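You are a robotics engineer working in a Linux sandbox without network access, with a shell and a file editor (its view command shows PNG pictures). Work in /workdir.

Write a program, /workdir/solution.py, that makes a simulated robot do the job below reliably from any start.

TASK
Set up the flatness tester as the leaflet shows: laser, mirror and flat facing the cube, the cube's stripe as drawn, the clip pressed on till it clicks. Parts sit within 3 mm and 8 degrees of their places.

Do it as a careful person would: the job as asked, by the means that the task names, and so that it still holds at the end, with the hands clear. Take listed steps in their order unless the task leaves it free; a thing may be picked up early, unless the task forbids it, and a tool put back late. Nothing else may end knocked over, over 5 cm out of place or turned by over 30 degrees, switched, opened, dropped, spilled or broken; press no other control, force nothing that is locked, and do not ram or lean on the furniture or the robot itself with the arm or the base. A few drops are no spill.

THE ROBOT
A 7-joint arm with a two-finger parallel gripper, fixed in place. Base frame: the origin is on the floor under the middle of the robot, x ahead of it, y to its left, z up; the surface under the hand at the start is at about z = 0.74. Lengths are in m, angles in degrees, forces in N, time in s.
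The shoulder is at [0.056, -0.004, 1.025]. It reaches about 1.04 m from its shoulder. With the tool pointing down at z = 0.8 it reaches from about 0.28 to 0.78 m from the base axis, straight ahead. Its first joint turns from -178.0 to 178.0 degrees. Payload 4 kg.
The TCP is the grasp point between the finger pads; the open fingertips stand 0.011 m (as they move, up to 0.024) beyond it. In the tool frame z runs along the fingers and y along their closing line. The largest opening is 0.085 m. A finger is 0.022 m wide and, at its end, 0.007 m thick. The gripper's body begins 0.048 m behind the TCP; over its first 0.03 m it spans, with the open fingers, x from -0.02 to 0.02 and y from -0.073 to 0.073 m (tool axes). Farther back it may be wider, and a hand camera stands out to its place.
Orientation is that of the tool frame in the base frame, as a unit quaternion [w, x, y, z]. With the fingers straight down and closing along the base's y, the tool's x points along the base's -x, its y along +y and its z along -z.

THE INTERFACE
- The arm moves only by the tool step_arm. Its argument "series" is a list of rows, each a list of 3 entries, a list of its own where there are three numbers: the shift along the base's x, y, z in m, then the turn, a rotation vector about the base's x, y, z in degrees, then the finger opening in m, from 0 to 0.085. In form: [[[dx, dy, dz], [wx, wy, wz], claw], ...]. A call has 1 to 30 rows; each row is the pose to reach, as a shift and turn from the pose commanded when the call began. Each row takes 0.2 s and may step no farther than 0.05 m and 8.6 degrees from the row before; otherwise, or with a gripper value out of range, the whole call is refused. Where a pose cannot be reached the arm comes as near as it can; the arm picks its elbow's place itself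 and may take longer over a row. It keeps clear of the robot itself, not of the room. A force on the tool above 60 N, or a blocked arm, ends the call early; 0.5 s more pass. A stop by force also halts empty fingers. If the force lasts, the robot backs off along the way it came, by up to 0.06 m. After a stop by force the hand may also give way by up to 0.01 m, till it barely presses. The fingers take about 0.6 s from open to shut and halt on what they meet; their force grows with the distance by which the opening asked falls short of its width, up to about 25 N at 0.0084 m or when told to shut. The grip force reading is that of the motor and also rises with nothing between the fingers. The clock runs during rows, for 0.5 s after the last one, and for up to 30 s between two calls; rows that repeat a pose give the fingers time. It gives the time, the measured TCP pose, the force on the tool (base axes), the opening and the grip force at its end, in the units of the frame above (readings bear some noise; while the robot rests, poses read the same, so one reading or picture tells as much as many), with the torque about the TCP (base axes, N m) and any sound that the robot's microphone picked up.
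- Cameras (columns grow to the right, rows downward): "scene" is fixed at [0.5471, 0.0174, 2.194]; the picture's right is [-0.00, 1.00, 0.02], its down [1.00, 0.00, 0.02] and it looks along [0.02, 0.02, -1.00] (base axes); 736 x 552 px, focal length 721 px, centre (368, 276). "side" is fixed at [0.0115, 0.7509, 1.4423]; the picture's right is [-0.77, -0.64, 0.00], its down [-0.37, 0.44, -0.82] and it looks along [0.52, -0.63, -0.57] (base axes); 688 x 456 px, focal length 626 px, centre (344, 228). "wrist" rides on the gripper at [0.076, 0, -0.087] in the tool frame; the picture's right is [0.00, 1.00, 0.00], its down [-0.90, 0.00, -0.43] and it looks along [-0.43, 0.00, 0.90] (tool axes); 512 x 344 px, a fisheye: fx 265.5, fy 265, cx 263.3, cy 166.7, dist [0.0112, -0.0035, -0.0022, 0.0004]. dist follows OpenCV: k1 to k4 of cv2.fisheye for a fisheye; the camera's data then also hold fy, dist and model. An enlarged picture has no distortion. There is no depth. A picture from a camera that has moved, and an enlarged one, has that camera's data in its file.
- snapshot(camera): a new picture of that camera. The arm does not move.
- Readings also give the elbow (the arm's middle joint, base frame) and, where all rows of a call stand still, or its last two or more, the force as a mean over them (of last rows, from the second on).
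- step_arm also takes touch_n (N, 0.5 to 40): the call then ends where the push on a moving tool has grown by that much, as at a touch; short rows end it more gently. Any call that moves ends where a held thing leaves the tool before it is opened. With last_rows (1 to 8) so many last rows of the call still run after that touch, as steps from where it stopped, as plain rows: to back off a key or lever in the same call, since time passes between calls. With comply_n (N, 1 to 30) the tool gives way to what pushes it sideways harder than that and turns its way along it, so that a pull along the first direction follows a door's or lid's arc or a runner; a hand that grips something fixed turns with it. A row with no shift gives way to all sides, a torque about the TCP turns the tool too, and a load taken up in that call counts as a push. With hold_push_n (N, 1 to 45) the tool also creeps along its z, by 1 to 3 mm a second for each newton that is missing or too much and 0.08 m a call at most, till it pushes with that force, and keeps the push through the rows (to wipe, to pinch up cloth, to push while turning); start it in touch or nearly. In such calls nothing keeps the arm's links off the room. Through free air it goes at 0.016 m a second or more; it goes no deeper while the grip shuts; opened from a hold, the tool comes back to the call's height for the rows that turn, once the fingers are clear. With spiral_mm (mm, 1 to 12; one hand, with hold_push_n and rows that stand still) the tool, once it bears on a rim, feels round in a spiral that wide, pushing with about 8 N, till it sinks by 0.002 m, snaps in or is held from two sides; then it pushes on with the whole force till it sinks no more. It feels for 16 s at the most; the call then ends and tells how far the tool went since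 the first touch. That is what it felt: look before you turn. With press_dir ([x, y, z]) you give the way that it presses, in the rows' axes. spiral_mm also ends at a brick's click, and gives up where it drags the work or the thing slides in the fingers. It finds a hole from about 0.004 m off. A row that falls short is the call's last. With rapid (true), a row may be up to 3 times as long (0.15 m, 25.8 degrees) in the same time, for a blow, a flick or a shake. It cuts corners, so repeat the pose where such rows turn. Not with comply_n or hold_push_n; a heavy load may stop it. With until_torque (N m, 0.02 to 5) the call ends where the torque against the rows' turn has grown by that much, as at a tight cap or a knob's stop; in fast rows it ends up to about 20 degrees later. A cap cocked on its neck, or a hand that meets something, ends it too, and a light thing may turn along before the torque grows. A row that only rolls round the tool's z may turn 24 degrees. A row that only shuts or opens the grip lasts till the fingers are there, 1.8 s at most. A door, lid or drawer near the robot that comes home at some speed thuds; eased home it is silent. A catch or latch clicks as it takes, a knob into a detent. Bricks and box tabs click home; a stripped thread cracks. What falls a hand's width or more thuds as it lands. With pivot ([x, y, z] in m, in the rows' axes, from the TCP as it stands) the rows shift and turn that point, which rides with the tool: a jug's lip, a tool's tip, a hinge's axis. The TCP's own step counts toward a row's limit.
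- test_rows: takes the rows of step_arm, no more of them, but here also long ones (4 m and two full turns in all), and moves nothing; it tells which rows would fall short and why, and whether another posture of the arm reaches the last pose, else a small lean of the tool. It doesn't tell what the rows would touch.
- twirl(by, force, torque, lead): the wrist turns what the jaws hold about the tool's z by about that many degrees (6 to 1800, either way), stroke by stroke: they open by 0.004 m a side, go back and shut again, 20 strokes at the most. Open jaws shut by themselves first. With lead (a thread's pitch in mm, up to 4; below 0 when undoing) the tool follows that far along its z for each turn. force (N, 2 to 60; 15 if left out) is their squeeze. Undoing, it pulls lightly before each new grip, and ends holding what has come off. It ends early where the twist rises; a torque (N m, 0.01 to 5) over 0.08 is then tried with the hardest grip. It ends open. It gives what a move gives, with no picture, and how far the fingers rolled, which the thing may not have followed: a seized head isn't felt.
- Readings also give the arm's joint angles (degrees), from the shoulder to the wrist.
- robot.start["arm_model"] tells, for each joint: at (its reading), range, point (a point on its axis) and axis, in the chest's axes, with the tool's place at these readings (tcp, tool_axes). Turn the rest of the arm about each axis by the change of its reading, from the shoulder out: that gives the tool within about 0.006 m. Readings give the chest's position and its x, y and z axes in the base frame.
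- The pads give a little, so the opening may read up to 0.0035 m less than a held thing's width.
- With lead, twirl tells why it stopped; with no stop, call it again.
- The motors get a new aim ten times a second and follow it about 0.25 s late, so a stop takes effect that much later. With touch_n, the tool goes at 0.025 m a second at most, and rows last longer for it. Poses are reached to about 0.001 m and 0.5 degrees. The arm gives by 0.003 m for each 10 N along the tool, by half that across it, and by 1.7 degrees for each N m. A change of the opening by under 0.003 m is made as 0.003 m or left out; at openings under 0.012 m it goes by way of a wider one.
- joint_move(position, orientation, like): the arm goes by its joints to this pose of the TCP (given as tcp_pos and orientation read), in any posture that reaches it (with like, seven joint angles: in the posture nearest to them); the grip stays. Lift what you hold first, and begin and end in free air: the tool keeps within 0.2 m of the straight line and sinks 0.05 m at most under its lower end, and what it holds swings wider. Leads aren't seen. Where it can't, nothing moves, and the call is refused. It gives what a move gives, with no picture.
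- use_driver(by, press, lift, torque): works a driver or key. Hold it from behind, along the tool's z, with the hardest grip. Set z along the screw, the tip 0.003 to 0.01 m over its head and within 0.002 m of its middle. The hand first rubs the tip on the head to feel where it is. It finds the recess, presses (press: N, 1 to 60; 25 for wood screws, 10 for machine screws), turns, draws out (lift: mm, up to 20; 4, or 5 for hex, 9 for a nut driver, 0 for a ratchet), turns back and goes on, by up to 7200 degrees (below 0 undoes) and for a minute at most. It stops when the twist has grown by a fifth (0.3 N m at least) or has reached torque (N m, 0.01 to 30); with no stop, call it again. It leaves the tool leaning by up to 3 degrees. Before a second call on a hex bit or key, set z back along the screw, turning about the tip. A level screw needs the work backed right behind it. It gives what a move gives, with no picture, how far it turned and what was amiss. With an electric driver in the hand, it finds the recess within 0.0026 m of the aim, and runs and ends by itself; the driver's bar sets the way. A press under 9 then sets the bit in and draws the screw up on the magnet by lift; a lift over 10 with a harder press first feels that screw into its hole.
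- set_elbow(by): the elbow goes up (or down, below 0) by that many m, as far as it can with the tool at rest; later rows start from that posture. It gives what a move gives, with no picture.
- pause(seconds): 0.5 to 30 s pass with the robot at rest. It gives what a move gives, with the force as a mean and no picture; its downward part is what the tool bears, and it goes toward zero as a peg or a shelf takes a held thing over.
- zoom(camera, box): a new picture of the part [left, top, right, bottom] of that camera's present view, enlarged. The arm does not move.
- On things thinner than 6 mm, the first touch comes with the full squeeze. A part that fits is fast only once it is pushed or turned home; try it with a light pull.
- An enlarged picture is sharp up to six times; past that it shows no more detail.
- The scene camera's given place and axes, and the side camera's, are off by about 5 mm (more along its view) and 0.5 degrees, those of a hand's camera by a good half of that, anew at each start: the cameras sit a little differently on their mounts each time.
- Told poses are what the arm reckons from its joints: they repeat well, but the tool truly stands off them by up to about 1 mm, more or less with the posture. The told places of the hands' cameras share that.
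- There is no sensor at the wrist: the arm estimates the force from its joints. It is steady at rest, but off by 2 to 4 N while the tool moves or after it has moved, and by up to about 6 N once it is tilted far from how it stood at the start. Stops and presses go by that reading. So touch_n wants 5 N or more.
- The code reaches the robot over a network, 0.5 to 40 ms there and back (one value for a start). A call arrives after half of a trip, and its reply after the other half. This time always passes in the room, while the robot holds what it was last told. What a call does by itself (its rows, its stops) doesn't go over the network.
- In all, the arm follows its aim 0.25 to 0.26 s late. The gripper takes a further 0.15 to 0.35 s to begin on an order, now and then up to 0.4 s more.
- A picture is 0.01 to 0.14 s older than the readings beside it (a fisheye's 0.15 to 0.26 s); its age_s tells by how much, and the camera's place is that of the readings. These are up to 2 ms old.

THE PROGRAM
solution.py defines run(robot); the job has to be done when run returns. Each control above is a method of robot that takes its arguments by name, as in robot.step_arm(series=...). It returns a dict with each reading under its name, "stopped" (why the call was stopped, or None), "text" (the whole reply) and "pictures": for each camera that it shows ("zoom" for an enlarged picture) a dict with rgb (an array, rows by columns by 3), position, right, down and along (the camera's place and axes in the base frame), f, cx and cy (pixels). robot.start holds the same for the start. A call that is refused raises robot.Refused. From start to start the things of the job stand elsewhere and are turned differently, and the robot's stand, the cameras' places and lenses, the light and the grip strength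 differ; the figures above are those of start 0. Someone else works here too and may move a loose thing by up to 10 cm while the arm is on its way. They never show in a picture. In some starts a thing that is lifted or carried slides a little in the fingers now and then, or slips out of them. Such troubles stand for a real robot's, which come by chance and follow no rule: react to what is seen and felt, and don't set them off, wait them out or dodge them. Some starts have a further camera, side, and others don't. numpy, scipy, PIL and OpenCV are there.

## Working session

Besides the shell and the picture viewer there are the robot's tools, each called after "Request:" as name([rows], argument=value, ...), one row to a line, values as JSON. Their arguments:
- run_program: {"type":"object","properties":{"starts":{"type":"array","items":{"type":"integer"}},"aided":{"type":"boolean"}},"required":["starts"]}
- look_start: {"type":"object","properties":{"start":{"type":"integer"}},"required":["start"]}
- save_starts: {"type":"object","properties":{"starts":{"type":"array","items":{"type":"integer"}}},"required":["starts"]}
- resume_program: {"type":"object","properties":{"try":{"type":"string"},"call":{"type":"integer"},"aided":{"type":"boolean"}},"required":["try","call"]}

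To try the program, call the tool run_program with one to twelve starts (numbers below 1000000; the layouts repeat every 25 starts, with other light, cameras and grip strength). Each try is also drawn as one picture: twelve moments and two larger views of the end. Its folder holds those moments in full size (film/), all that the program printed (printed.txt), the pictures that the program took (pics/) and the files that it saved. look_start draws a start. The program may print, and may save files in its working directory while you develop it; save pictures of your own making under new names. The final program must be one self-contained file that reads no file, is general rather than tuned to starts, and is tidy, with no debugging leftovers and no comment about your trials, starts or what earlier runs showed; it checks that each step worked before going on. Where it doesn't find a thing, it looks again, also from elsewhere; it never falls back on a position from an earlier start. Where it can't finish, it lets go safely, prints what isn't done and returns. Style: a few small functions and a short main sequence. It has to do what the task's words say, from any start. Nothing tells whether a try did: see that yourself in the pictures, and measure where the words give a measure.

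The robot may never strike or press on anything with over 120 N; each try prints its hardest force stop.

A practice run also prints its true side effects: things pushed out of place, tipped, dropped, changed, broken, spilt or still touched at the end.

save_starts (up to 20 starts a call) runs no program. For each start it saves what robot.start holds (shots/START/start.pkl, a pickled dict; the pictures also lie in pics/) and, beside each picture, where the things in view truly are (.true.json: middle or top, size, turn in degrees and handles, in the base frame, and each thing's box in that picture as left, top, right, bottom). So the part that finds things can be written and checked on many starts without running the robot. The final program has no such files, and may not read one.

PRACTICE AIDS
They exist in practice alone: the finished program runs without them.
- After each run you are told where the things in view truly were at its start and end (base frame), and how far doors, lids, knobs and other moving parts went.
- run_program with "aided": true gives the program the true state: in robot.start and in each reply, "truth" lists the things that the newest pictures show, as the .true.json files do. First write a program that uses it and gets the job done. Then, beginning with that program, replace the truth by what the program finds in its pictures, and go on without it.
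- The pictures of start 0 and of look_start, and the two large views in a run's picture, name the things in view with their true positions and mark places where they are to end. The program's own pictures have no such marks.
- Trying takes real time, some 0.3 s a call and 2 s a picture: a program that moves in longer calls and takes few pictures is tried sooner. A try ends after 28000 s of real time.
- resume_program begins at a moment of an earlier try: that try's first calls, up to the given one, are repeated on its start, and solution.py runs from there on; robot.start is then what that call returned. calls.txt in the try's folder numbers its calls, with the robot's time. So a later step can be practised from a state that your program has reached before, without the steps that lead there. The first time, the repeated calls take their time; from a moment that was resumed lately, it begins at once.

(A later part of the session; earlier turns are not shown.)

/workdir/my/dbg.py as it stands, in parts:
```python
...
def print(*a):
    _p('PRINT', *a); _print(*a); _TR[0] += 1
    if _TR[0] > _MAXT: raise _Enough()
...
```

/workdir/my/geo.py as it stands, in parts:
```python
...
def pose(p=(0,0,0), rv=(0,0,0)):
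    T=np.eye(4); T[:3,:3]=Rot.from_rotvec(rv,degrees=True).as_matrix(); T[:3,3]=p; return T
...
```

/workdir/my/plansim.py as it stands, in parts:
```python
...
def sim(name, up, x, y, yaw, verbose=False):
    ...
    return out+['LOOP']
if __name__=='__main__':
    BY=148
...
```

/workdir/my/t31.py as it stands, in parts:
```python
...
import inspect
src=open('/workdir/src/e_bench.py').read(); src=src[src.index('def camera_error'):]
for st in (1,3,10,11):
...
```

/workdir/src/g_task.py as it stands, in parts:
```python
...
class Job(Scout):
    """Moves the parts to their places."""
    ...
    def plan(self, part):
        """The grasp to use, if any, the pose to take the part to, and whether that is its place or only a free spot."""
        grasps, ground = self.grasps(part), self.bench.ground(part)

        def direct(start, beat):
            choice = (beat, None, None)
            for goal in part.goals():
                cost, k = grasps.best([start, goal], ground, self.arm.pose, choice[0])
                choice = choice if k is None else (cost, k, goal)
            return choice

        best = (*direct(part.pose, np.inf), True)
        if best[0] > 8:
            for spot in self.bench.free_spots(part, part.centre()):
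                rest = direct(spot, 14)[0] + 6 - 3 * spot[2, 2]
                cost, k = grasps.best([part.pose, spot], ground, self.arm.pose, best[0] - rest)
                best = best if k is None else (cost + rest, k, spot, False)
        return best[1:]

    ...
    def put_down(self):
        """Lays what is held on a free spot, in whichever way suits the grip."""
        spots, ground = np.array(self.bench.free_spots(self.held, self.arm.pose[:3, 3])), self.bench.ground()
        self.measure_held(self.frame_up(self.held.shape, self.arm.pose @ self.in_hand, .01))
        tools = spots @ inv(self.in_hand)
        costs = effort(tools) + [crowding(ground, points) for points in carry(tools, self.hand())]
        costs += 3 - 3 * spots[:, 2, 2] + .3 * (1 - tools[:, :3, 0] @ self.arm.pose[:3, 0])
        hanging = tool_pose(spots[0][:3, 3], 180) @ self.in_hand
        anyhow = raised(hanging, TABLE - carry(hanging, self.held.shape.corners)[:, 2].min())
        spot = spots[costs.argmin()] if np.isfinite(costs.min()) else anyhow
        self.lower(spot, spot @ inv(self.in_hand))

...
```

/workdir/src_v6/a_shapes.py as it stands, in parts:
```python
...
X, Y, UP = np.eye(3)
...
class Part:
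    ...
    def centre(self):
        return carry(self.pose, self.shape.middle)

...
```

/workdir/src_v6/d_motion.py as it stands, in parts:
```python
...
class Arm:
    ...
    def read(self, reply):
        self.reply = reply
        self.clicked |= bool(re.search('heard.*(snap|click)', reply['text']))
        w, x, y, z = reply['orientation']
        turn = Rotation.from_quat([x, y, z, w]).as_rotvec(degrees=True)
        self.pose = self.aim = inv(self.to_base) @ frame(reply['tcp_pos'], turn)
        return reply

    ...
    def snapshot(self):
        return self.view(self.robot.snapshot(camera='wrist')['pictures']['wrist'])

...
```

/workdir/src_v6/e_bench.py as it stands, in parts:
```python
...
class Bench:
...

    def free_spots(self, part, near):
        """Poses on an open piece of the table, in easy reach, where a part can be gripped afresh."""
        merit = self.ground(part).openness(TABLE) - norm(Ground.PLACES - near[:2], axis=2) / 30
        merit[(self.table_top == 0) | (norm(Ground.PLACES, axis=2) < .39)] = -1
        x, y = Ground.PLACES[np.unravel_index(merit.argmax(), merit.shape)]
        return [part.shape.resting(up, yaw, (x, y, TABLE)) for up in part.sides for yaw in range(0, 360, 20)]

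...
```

View /workdir/runs/039_start7000/film.png

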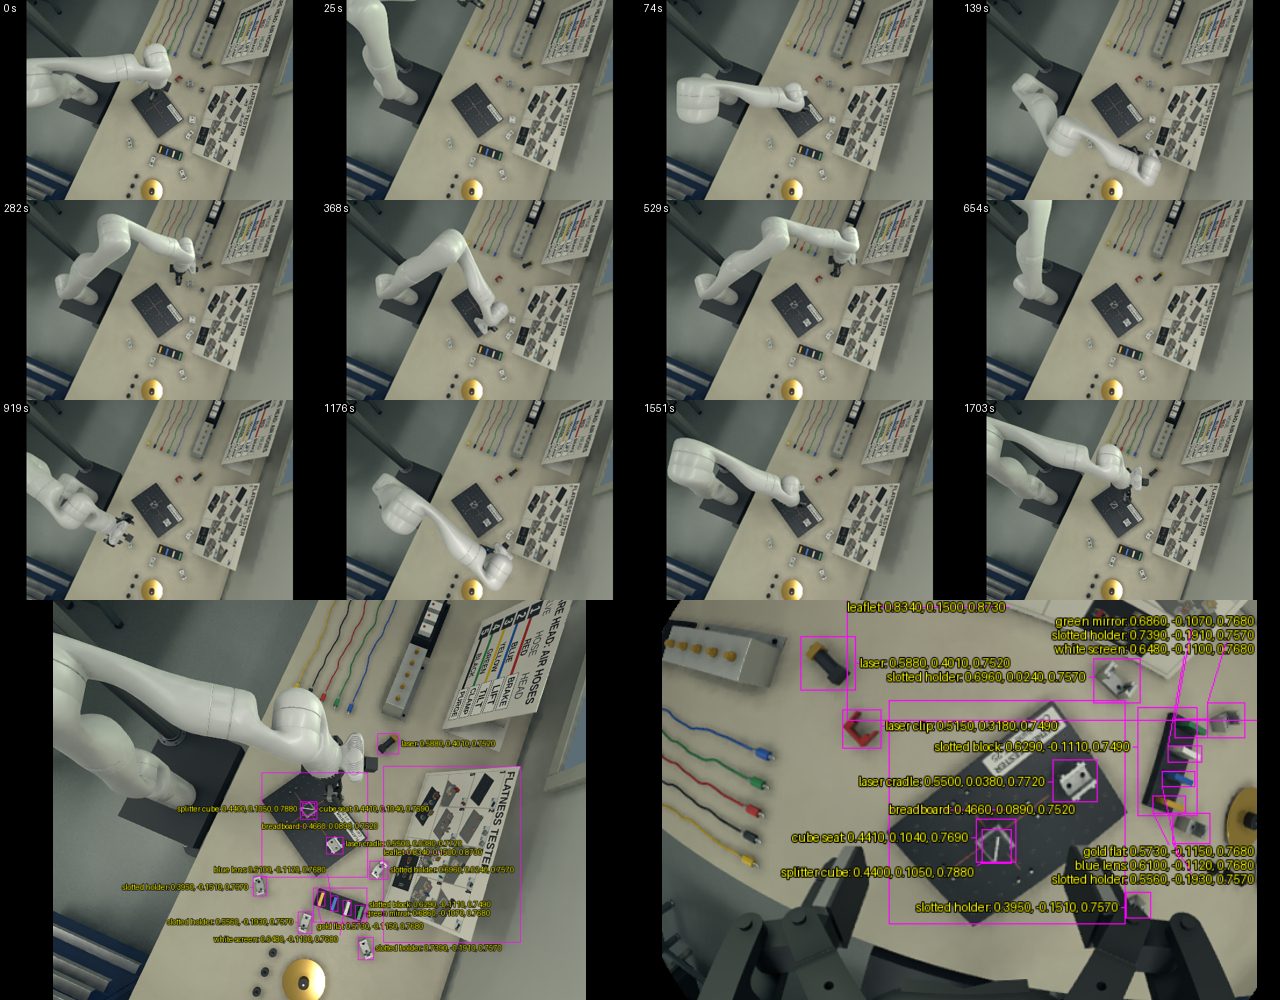

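```bash
cd /workdir; cp -r src src_v7; python3 - <<'E'
import re
p='src/e_bench.py'; s=open(p).read()
s=s.replace('''    def free_spots(self, part, near):
        """Poses on an open piece of the table, in easy reach, where a part can be gripped afresh."""
''','''    def free_spots(self, part, near, sides):
        """Poses on an open piece of the table, in easy reach, where a part can be gripped afresh."""
''')
s=s.replace("for up in part.sides for yaw in range(0, 360, 20)]","for up in sides for yaw in range(0, 360, 20)]")
open(p,'w').write(s)
p='src/g_task.py'; s=open(p).read()
s=s.replace('''            for spot in self.bench.free_spots(part, part.centre()):
''','''            as_it_lies = max((X, Y, UP, -X, -Y, -UP), key=part.pose[2, :3].dot)
            for spot in self.bench.free_spots(part, part.centre(), np.unique([*part.sides, as_it_lies], axis=0)):
''')
s=s.replace('''        spots, ground = np.array(self.bench.free_spots(self.held, self.arm.pose[:3, 3])), self.bench.ground()
''','''        spots = np.array(self.bench.free_spots(self.held, self.arm.pose[:3, 3], self.held.sides))
        ground = self.bench.ground()
''')
open(p,'w').write(s)
E
cat > my/plansim2.py <<'E'
import sys
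src=open('/workdir/my/plansim.py').read().split("if __name__")[0]; exec(src)
rng=np.random.default_rng(int(sys.argv[1]))
AX={'+X':X,'-X':-X,'+Y':Y,'-Y':-Y,'+Z':UP,'-Z':-UP}
cases=[c.split(':') for c in sys.argv[2:]]
for name,ups in cases:
    name=name.replace('_',' ')
    for u in ups.split(','):
        for rep in range(3):
            BY=rng.uniform(0,360); r=(.45,.62,.76)[rep]; a=rng.choice([-1,1])*(.72,.5,.42)[rep]; yaw=rng.uniform(0,360); t=time.time()
            print(name,u,'board %d r %.2f yaw %d'%(BY,r,yaw), sim(name,AX[u],r*np.cos(a),r*np.sin(a),yaw), '%.0fs'%(time.time()-t), flush=True)
E
export OMP_NUM_THREADS=1 OPENBLAS_NUM_THREADS=1
(python3 my/plansim2.py 1 laser:+Y,-Y,+X,-Z cube:+X,-Y,-Z seat:+X,-Y,-Z cradle:-X,+Y,-Z > my/ps1.txt 2>&1 &)
(python3 my/plansim2.py 2 clip:-X,+Y,-Y,-Z,+Z lens_holder:-X,+Y,-Z mirror:+Y,-Y,-X,-Z lens:-Y,+X > my/ps2.txt 2>&1 &)
sleep 560; cat my/ps1.txt my/ps2.txt
```

```text
laser +Y board 184 r 0.45 yaw 51 ['F/ax0'] 5s
laser +Y board 341 r 0.62 yaw 112 ['spot[0, 1, 0]/ax2', 'F/ax0'] 9s
laser +Y board 152 r 0.76 yaw 147 ['spot[0, 1, 0]/ax2', 'F/ax0'] 11s
laser -Y board 197 r 0.45 yaw 9 ['F/ax0'] 5s
laser -Y board 271 r 0.62 yaw 118 ['spot[0, -1, 0]/ax2', 'F/ax0'] 16s
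laser -Y board 283 r 0.76 yaw 109 ['spot[0, -1, 0]/ax0', 'F/ax0'] 16s
laser +X board 163 r 0.45 yaw 145 ['F/ax1'] 4s
laser +X board 73 r 0.62 yaw 94 ['F/ax1'] 8s
laser +X board 270 r 0.76 yaw 174 ['spot[1, 0, 0]/ax1', 'F/ax1'] 16s
laser -Z board 353 r 0.45 yaw 346 ['spot[0, 0, -1]/ax1', 'spot[0, 0, -1]/ax1', 'spot[1, 0, 0]/ax1', 'F/ax1'] 18s
laser -Z board 260 r 0.62 yaw 99 ['spot[1, 0, 0]/ax1', 'F/ax1'] 15s
laser -Z board 57 r 0.76 yaw 349 ['spot[1, 0, 0]/ax1', 'F/ax1'] 17s
cube +X board 185 r 0.45 yaw 224 ['F/ax1'] 8s
cube +X board 279 r 0.62 yaw 220 ['F/ax1'] 0s
cube +X board 330 r 0.76 yaw 190 ['spot[1, 0, 0]/ax1', 'F/ax1'] 9s
cube -Y board 165 r 0.45 yaw 22 ['spot[0, -1, 0]/ax2', 'F/ax0'] 11s
cube -Y board 230 r 0.62 yaw 213 ['F/ax0'] 0s
cube -Y board 93 r 0.76 yaw 302 ['spot[0, -1, 0]/ax0', 'F/ax0'] 20s
cube -Z board 183 r 0.45 yaw 271 ['spot[0, 1, 0]/ax0', 'F/ax0'] 9s
cube -Z board 53 r 0.62 yaw 295 ['spot[1, 0, 0]/ax1', 'F/ax1'] 9s
cube -Z board 245 r 0.76 yaw 68 ['spot[1, 0, 0]/ax1', 'F/ax1'] 9s
seat +X board 288 r 0.45 yaw 68 ['spot[1, 0, 0]/ax1', 'F/ax1'] 8s
seat +X board 29 r 0.62 yaw 310 ['F/ax1'] 8s
seat +X board 315 r 0.76 yaw 169 ['spot[1, 0, 0]/ax1', 'F/ax1'] 7s
seat -Y board 98 r 0.45 yaw 232 ['F/ax0'] 8s
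seat -Y board 259 r 0.62 yaw 300 ['F/ax0'] 8s
seat -Y board 101 r 0.76 yaw 230 ['spot[0, -1, 0]/ax0', 'F/ax0'] 8s
seat -Z board 289 r 0.45 yaw 346 ['spot[0, 1, 0]/ax0', 'F/ax0'] 7s
seat -Z board 54 r 0.62 yaw 322 ['spot[0, 1, 0]/ax0', 'F/ax0'] 7s
seat -Z board 152 r 0.76 yaw 212 ['spot[0, 0, -1]/ax0', 'spot[0, 1, 0]/ax0', 'F/ax0'] 13s
cradle -X board 8 r 0.45 yaw 330 ['spot[0, 0, 1]/ax1', 'F/ax0'] 10s
cradle -X board 297 r 0.62 yaw 318 ['F/ax1'] 8s
cradle -X board 237 r 0.76 yaw 276 ['spot[-1, 0, 0]/ax2', 'F/ax1'] 17s
cradle +Y board 76 r 0.45 yaw 299 ['F/ax0'] 7s
cradle +Y board 22 r 0.62 yaw 59 ['F/ax0'] 0s
cradle +Y board 135 r 0.76 yaw 114 ['spot[0, 1, 0]/ax0', 'F/ax0'] 7s
cradle -Z board 248 r 0.45 yaw 142 ['spot[0, 0, -1]/ax0', 'spot[0, 1, 0]/ax0', 'F/ax0'] 15s
cradle -Z board 2 r 0.62 yaw 94 ['spot[0, 1, 0]/ax0', 'F/ax0'] 8s
cradle -Z board 151 r 0.76 yaw 227 ['spot[0, 0, -1]/ax0', 'spot[0, 1, 0]/ax0', 'F/ax0'] 15s
clip -X board 94 r 0.45 yaw 293 ['F/ax1'] 15s
clip -X board 33 r 0.62 yaw 216 ['F/ax1'] 17s
clip -X board 262 r 0.76 yaw 19 ['spot[-1, 0, 0]/ax1', 'F/ax1'] 31s
clip +Y board 98 r 0.45 yaw 236 ['spot[0, 1, 0]/ax0', 'spot[0, 0, 1]/ax0', 'F/ax1'] 25s
clip +Y board 202 r 0.62 yaw 155 ['spot[0, 0, 1]/ax0', 'F/ax1'] 16s
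clip +Y board 240 r 0.76 yaw 152 ['spot[0, 1, 0]/ax0', 'spot[0, 0, 1]/ax0', 'F/ax1'] 26s
clip -Y board 227 r 0.45 yaw 245 ['spot[0, 0, 1]/ax0', 'F/ax1'] 20s
clip -Y board 140 r 0.62 yaw 67 ['spot[0, 0, 1]/ax0', 'F/ax1'] 20s
clip -Y board 124 r 0.76 yaw 320 ['spot[0, -1, 0]/ax0', 'spot[0, 0, 1]/ax0', 'F/ax1'] 38s
clip -Z board 279 r 0.45 yaw 114 ['spot[1, 0, 0]/ax1', 'F/ax1'] 22s
clip -Z board 332 r 0.62 yaw 249 ['spot[1, 0, 0]/ax1', 'F/ax1'] 30s
clip -Z board 38 r 0.76 yaw 37 ['spot[1, 0, 0]/ax1', 'F/ax1'] 29s
clip +Z board 72 r 0.45 yaw 244 ['F/ax1'] 0s
clip +Z board 305 r 0.62 yaw 231 ['F/ax1'] 0s
clip +Z board 146 r 0.76 yaw 213 ['F/ax1'] 0s
lens holder -X board 310 r 0.45 yaw 157 ['F/ax1'] 16s
lens holder -X board 321 r 0.62 yaw 298 ['spot[-1, 0, 0]/ax2', 'F/ax1'] 33s
lens holder -X board 179 r 0.76 yaw 249 ['F/ax1'] 20s
lens holder +Y board 122 r 0.45 yaw 77 ['F/ax0'] 0s
lens holder +Y board 36 r 0.62 yaw 13 ['F/ax0'] 0s
lens holder +Y board 252 r 0.76 yaw 323 ['F/ax0'] 11s
lens holder -Z board 300 r 0.45 yaw 138 ['spot[0, 1, 0]/ax0', 'F/ax0'] 11s
lens holder -Z board 350 r 0.62 yaw 275 ['spot[1, 0, 0]/ax1', 'F/ax1'] 24s
lens holder -Z board 146 r 0.76 yaw 70 ['spot[0, 1, 0]/ax0', 'F/ax0'] 22s
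mirror +Y board 61 r 0.45 yaw 217 ['spot[0, 1, 0]/ax0', 'spot[0, 0, 1]/ax0', 'F/ax0'] 18s
mirror +Y board 40 r 0.62 yaw 7 ['spot[0, 0, 1]/ax0', 'F/ax0'] 7s
mirror +Y board 299 r 0.76 yaw 162 ['spot[0, 0, 1]/ax0', 'F/ax0'] 10s
mirror -Y board 175 r 0.45 yaw 223 ['spot[0, 0, 1]/ax0', 'F/ax0'] 9s
mirror -Y board 181 r 0.62 yaw 270 ['spot[0, -1, 0]/ax0', 'spot[0, 0, 1]/ax0', 'F/ax0'] 19s
mirror -Y board 206 r 0.76 yaw 222 ['spot[0, -1, 0]/ax2', 'spot[0, 0, 1]/ax0', 'F/ax0'] 18s
mirror -X board 182 r 0.45 yaw 81 ['F/ax1'] 10s
mirror -X board 248 r 0.62 yaw 199 ['spot[0, 0, 1]/ax1', 'F/ax0'] 10s
mirror -X board 15 r 0.76 yaw 333 ['spot[-1, 0, 0]/ax2', 'F/ax1'] 20s
```

```bash
cd /workdir; sed -i 's/rest = direct(spot, 14)\[0\]/rest = direct(spot, 20)[0]/' src/g_task.py; grep -n "direct(spot" src/g_task.py
cat > my/res.py <<'E'

_init2 = Job.__init__
def init2(self, robot):
    robot.start = dict(robot.pause(seconds=.5), pictures=robot.snapshot(camera='wrist')['pictures'] | robot.snapshot(camera='scene')['pictures'])
    _init2(self, robot)
Job.__init__ = init2
E
my/build.sh my/dbg.py my/res.py; tail -12 my/ps2.txt
export OMP_NUM_THREADS=1 OPENBLAS_NUM_THREADS=1
(python3 my/plansim2.py 1 laser:+Y,-Y,+X,-Z cube:+X,-Y,-Z seat:+X,-Y,-Z cradle:-X,+Y,-Z > my/ps1.txt 2>&1; python3 my/plansim2.py 2 clip:-X,+Y,-Y,-Z,+Z lens_holder:-X,+Y,-Z mirror:+Y,-Y,-X,-Z lens:-Y,+X > my/ps2.txt 2>&1 ) > /dev/null 2>&1 &
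```

```text
255:                rest = direct(spot, 20)[0] + 6 - 3 * spot[2, 2]
1736 solution.py
lens holder -Z board 300 r 0.45 yaw 138 ['spot[0, 1, 0]/ax0', 'F/ax0'] 11s
lens holder -Z board 350 r 0.62 yaw 275 ['spot[1, 0, 0]/ax1', 'F/ax1'] 24s
lens holder -Z board 146 r 0.76 yaw 70 ['spot[0, 1, 0]/ax0', 'F/ax0'] 22s
mirror +Y board 61 r 0.45 yaw 217 ['spot[0, 1, 0]/ax0', 'spot[0, 0, 1]/ax0', 'F/ax0'] 18s
mirror +Y board 40 r 0.62 yaw 7 ['spot[0, 0, 1]/ax0', 'F/ax0'] 7s
mirror +Y board 299 r 0.76 yaw 162 ['spot[0, 0, 1]/ax0', 'F/ax0'] 10s
mirror -Y board 175 r 0.45 yaw 223 ['spot[0, 0, 1]/ax0', 'F/ax0'] 9s
mirror -Y board 181 r 0.62 yaw 270 ['spot[0, -1, 0]/ax0', 'spot[0, 0, 1]/ax0', 'F/ax0'] 19s
mirror -Y board 206 r 0.76 yaw 222 ['spot[0, -1, 0]/ax2', 'spot[0, 0, 1]/ax0', 'F/ax0'] 18s
mirror -X board 182 r 0.45 yaw 81 ['F/ax1'] 10s
mirror -X board 248 r 0.62 yaw 199 ['spot[0, 0, 1]/ax1', 'F/ax0'] 10s
mirror -X board 15 r 0.76 yaw 333 ['spot[-1, 0, 0]/ax2', 'F/ax1'] 20s
```

Request:
resume_program(try="039_start7000", call=223)

```text
start 7000: the program ran to its end; ended at 1596 s after 391 calls; force stops 0; side effects: none; picture: runs/040_start7000/film.png
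truly, at the start (base frame, m): breadboard middle [0.466, 0.089, 0.752], turned 149.0 degrees; slotted holder middle [0.395, -0.151, 0.757], turned 130.0 degrees; gold flat middle [0.573, -0.115, 0.768], turned -86.0 degrees; slotted holder middle [0.696, 0.024, 0.757], turned 72.0 degrees; blue lens middle [0.61, -0.112, 0.768], turned -86.0 degrees; slotted holder middle [0.556, -0.193, 0.757], turned -87.0 degrees; white screen middle [0.648, -0.11, 0.768], turned -86.0 degrees; slotted holder middle [0.739, -0.191, 0.757], turned -45.0 degrees; green mirror middle [0.686, -0.107, 0.768], turned -86.0 degrees; cube seat middle [0.681, 0.112, 0.753], turned -77.0 degrees; splitter cube middle [0.673, 0.305, 0.752], turned -22.0 degrees; laser cradle middle [0.589, 0.315, 0.756], turned -68.0 degrees; laser middle [0.652, 0.48, 0.752], turned 48.0 degrees; laser clip middle [0.515, 0.318, 0.749], turned 153.0 degrees; slotted block middle [0.629, -0.111, 0.749], turned -86.0 degrees; leaflet middle [0.834, 0.15, 0.873], turned -88.0 degrees
truly, at the end (base frame, m): breadboard middle [0.466, 0.089, 0.752], turned 149.0 degrees; slotted holder middle [0.395, -0.151, 0.757], turned 130.0 degrees; gold flat middle [0.577, -0.112, 0.768], turned -88.0 degrees; slotted holder middle [0.64, 0.087, 0.762], turned -63.0 degrees; blue lens middle [0.615, -0.111, 0.768], turned -88.0 degrees; slotted holder middle [0.556, -0.193, 0.757], turned -87.0 degrees; white screen middle [0.653, -0.109, 0.768], turned -88.0 degrees; slotted holder middle [0.404, 0.044, 0.773], turned 149.0 degrees; green mirror middle [0.69, -0.108, 0.768], turned -88.0 degrees; cube seat middle [0.441, 0.104, 0.769], turned -31.0 degrees; splitter cube middle [0.44, 0.105, 0.788], turned 149.0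 degrees; laser cradle middle [0.55, 0.038, 0.772], turned 148.0 degrees; laser middle [0.546, 0.04, 0.788], turned 148.0 degrees; laser clip middle [0.55, 0.038, 0.79], turned 148.0 degrees; slotted block middle [0.634, -0.11, 0.749], turned -88.0 degrees; leaflet middle [0.834, 0.15, 0.873], turned -88.0 degrees
Looking again: stopped in row 4: the held thing left the tool; the commanded pose is now the measured one
Looking again: the mirror holder is not where it was
Looking again: the mirror holder is not where it was
Looking again: the fingers missed the mirror holder
Looking again: the fingers missed the mirror holder
Looking again: the fingers missed the mirror holder
enough
```

```bash
cd /workdir; R=runs/040_start7000; n=$(grep -n "PRINT" $R/log.txt | head -1 | cut -d: -f1); tail -n +$((n-14)) $R/log.txt | grep -v "   mv" | cut -c1-230 | head -120
```

```text
[1983]  fit#87 locate HOLDER score 0.86/416 [398.  -77.6 755.2] [-51.6  -0.   -0. ] moved [ 0.1  0.7 -0.8] [-0.1  0.  -0.5]
[1983] INSTALL mirror holder
[1983]  plan mirror holder axis 0 costs 0.4 [('0.1', 0.0, [141.0, 10.0, 0.0]), ('0.4', 0.0, [-51.0, 10.0, 0.0])] tcp [ 0.  -3.  34.2] [403.4  26.3 756. ] [38.8 -0.   0. ] (True,)
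[1983] PICK mirror holder
[1983] TAKE_HOLD mirror holder
[1989]  fit#88 locate HOLDER score 0.84/440 [ 665.  -196.4  737.6] [-128.6   -0.1   -0.1] moved [ 0.5  0.6 -1.4] [-0.1 -0.2  0.3]
[2000] INSERT
[2003] PRINT Looking again: stopped in row 4: the held thing left the tool; the commanded pose is now the measured one
[2003] FREE_HAND
[2009] TAKE_STOCK
[2015]  fit#89 sight_board BOARD score 0.96/482 [470.5 -56.9 739.4] [128.3   0.    0.3] moved [-0.7  0.9 -0.6] [-0.2  0.3 -0.5]
[2015] FIND mirror holder
[2015] LOOK_AROUND
[2048] IDENTIFY mirror holder
[2074]  fit#90 locate HOLDER score 0.33/1 [ 567.8 -335.2  770. ] [154.5  -0.2  89.9] moved [-11.9  -5.7   0.6] [ -0.   -0.1 173.7]
[2075]  fit#91 lean HOLDER score 0.50/93 [ 555.9 -329.   768. ] [161.9  10.7  88.6] moved [-14.    7.1  -1.6] [ -2.8 -10.6   7.5]
[2075]  -> identify False [ 581.4 -330.3  769.4] [160.9  -0.2  90. ] 
[2075] IDENTIFY mirror holder
[2082]  fit#92 locate HOLDER score 0.53/60 [ 726.3 -233.8  761. ] [-19.2 -88.3 -89.4] moved [  6.9 -11.6  -3.2] [ 0.2  0.6 -0.1]
[2084]  fit#93 lean HOLDER score 0.53/60 [ 726.3 -233.8  761. ] [-19.2 -88.3 -89.4] moved [0. 0. 0.] [0. 0. 0.]
[2084]  -> identify False [ 730.1 -190.1  764.2] [161.5 -88.9 -89.9] 
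[2088] IDENTIFY mirror holder
[2102]  fit#94 locate HOLDER score 0.32/-7 [ 589.9 -341.6  769.8] [160.2  -0.1  90.1] moved [  8.6 -11.4   0.3] [ -0.1   0.1 179.3]
[2103]  fit#95 lean HOLDER score 0.48/85 [ 594.  -341.7  770.1] [164.1  19.9  92.1] moved [ 3.3  0.2 -0.3] [ -8.  -18.4   3.5]
[2103]  -> identify False [ 581.4 -330.3  769.4] [160.9  -0.2  90. ] 
[2103] IDENTIFY mirror holder
[2111]  fit#96 locate HOLDER score 0.52/63 [ 727.  -233.1  762.1] [-13.7 -88.5 -94.7] moved [  7.5 -10.9  -2.2] [ 0.   0.4 -0. ]
[2112]  fit#97 lean HOLDER score 0.77/119 [ 725.4 -231.6  781.7] [-18.  -73.7 -90.5] moved [-1.6  1.5 19.5] [ 4.7 14.1 -0.1]
[2122]  fit#98 locate HOLDER score 0.25/-47 [ 719.4 -229.   781.1] [-18.6 -74.  -89.9] moved [-6.   2.6 -0.5] [ 0.1 -0.3 -0. ]
[2123]  fit#99 lean HOLDER score 0.57/81 [ 712.  -240.5  786.8] [103.6 -81.1 147.3] moved [ -7.2 -11.7   3.4] [-13.8 -17.3   0.5]
[2123]  -> identify True [ 712.  -240.5  786.8] [103.6 -81.1 147.3] 
[2123]  -> find None [ 712.  -240.5  786.8] [103.6 -81.1 147.3] 
[2123] INSTALL mirror holder
[2132]  plan mirror holder axis 2 costs 1.4 [('0.2', 0.5, [162.0, 10.0, 8.0]), ('0.0', 0.0, [-130.0, 5.0, 0.0])] tcp [37.3 -3.3 16.9] [561.  133.1 764. ] [-40. -90.   0.] (False,)
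[2132] PICK mirror holder
[2132] TAKE_HOLD mirror holder
[2156]  fit#100 locate HOLDER score 0.44/46 [ 718.1 -235.   786.7] [106.6 -81.1 147.8] moved [ 5.2  5.9 -0.1] [-0.   0.1  3.4]
[2157]  fit#101 lean HOLDER score 0.44/46 [ 718.1 -235.   786.7] [106.6 -81.1 147.8] moved [0. 0. 0.] [0. 0. 0.]
[2157] PRINT Looking again: the mirror holder is not where it was
[2157] FREE_HAND
[2164] TAKE_STOCK
[2170]  fit#102 sight_board BOARD score 0.97/491 [471.  -57.3 740.1] [128.2  -0.   -0. ] moved [-0.1  0.5  0.1] [ 0.1  0.  -0.6]
[2177]  fit#103 locate HOLDER score 0.26/-29 [ 711.7 -242.2  786. ] [ 96.7 -81.1 148.8] moved [ 1.2 -2.3 -0.8] [ 0.   0.2 -5.4]
[2178]  fit#104 lean HOLDER score 0.55/69 [ 732.3 -246.3  820.7] [-22.4 -80.1 -86.2] moved [18.9 -3.3 37.2] [13.  10.4  5.2]
[2178] INSTALL mirror holder
[2185]  plan mirror holder axis 2 costs 2.2 [('0.2', 1.2, [161.0, 5.0, -1.0]), ('1.6', 0.0, [-130.0, 15.0, 0.0])] tcp [ 35.1 -13.5  16.9] [561.  133.1 764. ] [-40. -90.   0.] (False,)
[2185] PICK mirror holder
[2185] TAKE_HOLD mirror holder
[2201]  fit#105 locate HOLDER score 0.41/29 [ 728.9 -236.7  821.7] [-19.5 -80.1 -87. ] moved [-3.9  9.8  1. ] [-0.1  0.   2. ]
[2202]  fit#106 lean HOLDER score 0.48/51 [ 727.8 -238.5  820.4] [-29.9 -79.5 -79.2] moved [-0.4 -2.1 -0.9] [ 1.5  0.  -2.7]
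[2202] PRINT Looking again: the mirror holder is not where it was
[2202] FREE_HAND
[2208] TAKE_STOCK
[2215]  fit#107 sight_board BOARD score 0.97/495 [471.7 -57.3 740.1] [128.3  -0.   -0.1] moved [0.5 0.5 0. ] [ 0.  -0.  -0.6]
[2215] SURVEY
[2370]  fit#108 locate BLOCK score 0.97/231 [ 555.5 -300.9  738.9] [-107.    -0.    -0.3] moved [ 0.2  0.4 -0.2] [-0.  -0.   0.1]
[2376]  fit#109 locate FACED_PLATE score 0.95/139 [ 501.2 -284.1  745.1] [-107.     0.1   -0.1] moved [0.3 0.3 0.1] [ 0.1 -0.1  0. ]
[2380]  fit#110 locate FACED_PLATE score 0.87/124 [ 610.7 -317.   745.8] [-106.8   -0.     0.2] moved [0.3 0.5 1. ] [-0.  -0.3  0.1]
[2385]  fit#111 locate CLEAR_PLATE score 0.91/177 [ 574.  -305.5  744.8] [72.9 -0.4 -0.2] moved [ 0.   0.4 -0.2] [ 0.4 -0.1  0. ]
[2389]  fit#112 locate CLEAR_PLATE score 0.94/186 [ 537.2 -295.6  745.2] [-106.9   -0.1   -0.1] moved [-0.1 -0.2  0.4] [-0.   0.  -0.1]
[2395]  fit#113 locate SEAT score 0.91/242 [453.  -34.  756.1] [128.5  -0.1   0.4] moved [1.1 0.7 0.7] [-0.1  0.1 -0.5]
[2400]  fit#114 locate LASER score 0.70/185 [ 532.6 -132.5  775.9] [127.4  -0.   -6.4] moved [-0.7  1.6  0.3] [ 0.2 -0.3 -1.1]
[2405]  fit#115 locate CRADLE score 0.83/169 [ 532.3 -133.1  756.6] [127.5   0.1   0.1] moved [-0.6  1.4  0.4] [-0.2  0.  -1. ]
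[2405] IDENTIFY cube
[2412]  fit#116 locate CUBE score 0.92/226 [452.7 -33.2 774. ] [128.7   0.2  -0.2] moved [ 0.3  0.4 -1.5] [ -0.3  -0.  179.5]
[2421]  fit#117 locate CUBE score 0.95/232 [452.6 -33.3 775.5] [128.7   0.   -0. ] moved [-0.1 -0.1  1.6] [ 0.   0.3 -0.1]
[2421]  -> identify True [452.6 -33.3 775.5] [128.7   0.   -0. ] 
[2427]  fit#118 locate CLIP score 0.88/171 [ 532.1 -133.7  774.3] [127.8  -0.3  -0.8] moved [-0.7  0.3  0. ] [ 0.3 -0.6 -0.3]
[2432]  fit#119 locate HOLDER score 0.87/401 [397.9 -77.6 755.4] [128.3  -0.2   0.1] moved [ 0.  -0.1  0.1] [ 0.2  0.2 -0.1]
[2441]  fit#120 locate HOLDER score 0.18/-128 [ 736.6 -236.3  820.9] [-20.4 -80.  -86. ] moved [ 3.7 10.2  0.2] [0.1 0.1 2.2]
[2442]  fit#121 lean HOLDER score 0.33/-2 [ 728.4 -229.3  819.8] [  -5.9  -65.  -132.7] moved [-1.3  2.1 -6.2] [-10.3  16.7 -30.4]
[2453]  fit#122 locate HOLDER score 0.84/423 [ 457.8 -351.8  739.4] [-108.     0.4   -0.1] moved [-0.1  0.3  0.2] [ 0.3 -0.2 -0.2]
[2459]  fit#123 locate HOLDER score 0.87/441 [ 322.2 -257.   739.6] [109.3  -0.3   0.1] moved [-0.3 -0.3  0.1] [ 0.2  0.3 -0.1]
[2459] FIND mirror holder
[2485] IDENTIFY mirror holder
[2528]  fit#124 locate HOLDER score 0.40/29 [565.3 -71.1 784.2] [-147.6  -80.4  -84.3] moved [ -6.8 -13.5   2.3] [  0.5   1.  179.8]
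[2530]  fit#125 lean HOLDER score 0.63/91 [576.1 -77.3 789. ] [-131.9  -65.8  -99.4] moved [11.2 -5.9  3.4] [12.7 -8.2  1.1]
[2540]  fit#126 locate HOLDER score 0.13/-135 [586.6 -79.8 789.9] [-141.8  -65.8  -99.6] moved [ 8.  -4.1  0.9] [  0.   0. -10.]
[2541]  fit#127 lean HOLDER score 0.48/61 [591.5 -75.6 787.4] [ 25.6 -82.1 102.6] moved [ 7.1  5.5 -1.8] [-19.4  25.1   9.9]
[2541]  -> identify False [576.1 -77.3 789. ] [-131.9  -65.8  -99.4] 
[2541] LOOK_AROUND
[2572] IDENTIFY mirror holder
[2588]  fit#128 locate HOLDER score 0.31/-5 [ 608.4 -335.7  783.5] [-38.9 -80.2 -87.3] moved [ -4.4 -18.5  -0.1] [ -0.    0.  160.6]
[2589]  fit#129 lean HOLDER score 0.69/135 [ 615.4 -344.   789. ] [   5.8  -80.6 -111.8] moved [ 1.6 -5.7  4.2] [-4.1  0.7 20.4]
[2599]  fit#130 locate HOLDER score 0.55/91 [ 619.  -332.7  790.3] [   4.6  -80.5 -110.9] moved [ 3.7 11.3  1.4] [ 0.1  0.2 -0.2]
[2600]  fit#131 lean HOLDER score 0.72/148 [ 620.9 -325.8  790. ] [   2.2  -80.6 -109. ] moved [ 2.   6.9 -0.3] [ 0.3 -0.1 -0.4]
[2600]  -> identify True [ 620.9 -325.8  790. ] [   2.2  -80.6 -109. ] 
[2600]  -> find None [ 620.9 -325.8  790. ] [   2.2  -80.6 -109. ] 
[2610]  fit#132 sight_board BOARD score 0.73/402 [470.7 -57.6 739.4] [128.3   0.1   0.1] moved [-0.5  0.2 -0.6] [-0.1  0.1 -0.6]
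[2610] INSTALL mirror holder
[2617]  plan mirror holder axis 1 costs 1.9 [('1.9', 0.5, [80.0, 38.0, 11.0]), ('3.9', 0.0, [-141.0, -55.0, -0.0])] tcp [29.7  0.  37.7] [403.4  26.3 756. ] [38.8 -0.   0. ] (True,)
[2617] PICK mirror holder
[2617] TAKE_HOLD mirror holder
[2641]  fit#133 locate HOLDER score 0.54/39 [ 614.  -329.1  789.3] [   2.1  -80.6 -108.9] moved [-6.9 -3.4 -0.7] [ 0.  -0.  -0.1]
[2642]  fit#134 lean HOLDER score 0.73/115 [ 614.6 -334.5  777.9] [  28.3  -87.5 -135. ] moved [  0.6  -5.3 -11. ] [-0.8 -7.2  0.3]
[2658] PRINT Looking again: the fingers missed the mirror holder
[2658] FREE_HAND
[2663] STRAIGHTEN
[2671] UNTWIST
[2675]  -> J [20.2, 12.6, 0.1, 95.8, 0.0, 56.9, 0.0]
[2675] TAKE_STOCK
[2681]  fit#135 sight_board BOARD score 0.97/501 [471.  -57.1 739.7] [128.2   0.1   0. ] moved [-0.1  0.7 -0.3] [-0.1 -0.1 -0.6]
[2686]  fit#136 locate BLOCK score 0.92/111 [ 560.1 -301.1  739.7] [-108.3   -0.    -0.2] moved [ 4.6 -0.2  0.8] [-0.  -0.1 -1.4]
[2691]  fit#137 locate FACED_PLATE score 0.55/30 [ 605.4 -312.4  746. ] [-108.6    0.3    0.2] moved [-5.3  4.4  0.1] [ 0.4 -0.1 -1.8]
[2692]  fit#138 lean FACED_PLATE score 0.67/99 [ 628.2 -316.4  754. ] [-110.     2.4   43.4] moved [7.9 0.9 1.8] [-12.5 -41.4  -2.4]
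[2698]  fit#139 locate CLEAR_PLATE score 0.92/178 [ 578.5 -307.5  745.2] [71.5 -0.1 -0.2] moved [ 4.4 -1.8  0.4] [-0.4  0.1 -1.4]
[2703]  fit#140 locate CLEAR_PLATE score 0.97/189 [ 542.  -295.4  744.9] [-108.3   -0.1   -0.2] moved [ 4.9  0.2 -0.3] [ 0.1  0.1 -1.4]
[2708]  fit#141 locate HOLDER score 0.51/62 [ 610.2 -332.9  777. ] [  21.6  -87.6 -131.7] moved [-3.3  1.3 -0.9] [ 0.2 -0.  -3.5]
[2709]  fit#142 lean HOLDER score 0.80/119 [ 625.1 -331.7  779.4] [-24.1 -74.6 -84.5] moved [14.5  1.3  3.3] [ 7.4 11.7  1.3]
[2709] INSTALL mirror holder
[2717]  plan mirror holder axis 1 costs 3.1 [('5.4', 1.2, [91.0, 51.0, 25.0]), ('1.6', 0.0, [-141.0, -35.0, -0.0])] tcp [33.9  0.  37.4] [403.4  26.3 756. ] [38.8 -0.   0. ] (True,)
[2717] PICK mirror holder
[2717] TAKE_HOLD mirror holder
[2740]  fit#143 locate HOLDER score 0.51/71 [ 623.5 -329.5  778.6] [-24.3 -74.5 -84.3] moved [-1.5  2.2 -0.8] [ 0.1  0.1 -0.1]
[2741]  fit#144 lean HOLDER score 0.69/145 [ 624.1 -326.4  789.2] [  14.1  -81.1 -121.9] moved [0.1 3.2 8.8] [-8.3 -5.5  1.5]
[2753] PRINT Looking again: the fingers missed the mirror holder
[2753] FREE_HAND
[2758] STRAIGHTEN
[2768] UNTWIST
[2770]  -> J [20.0, 12.6, -0.1, 95.9, -0.1, 56.6, 0.1]
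```

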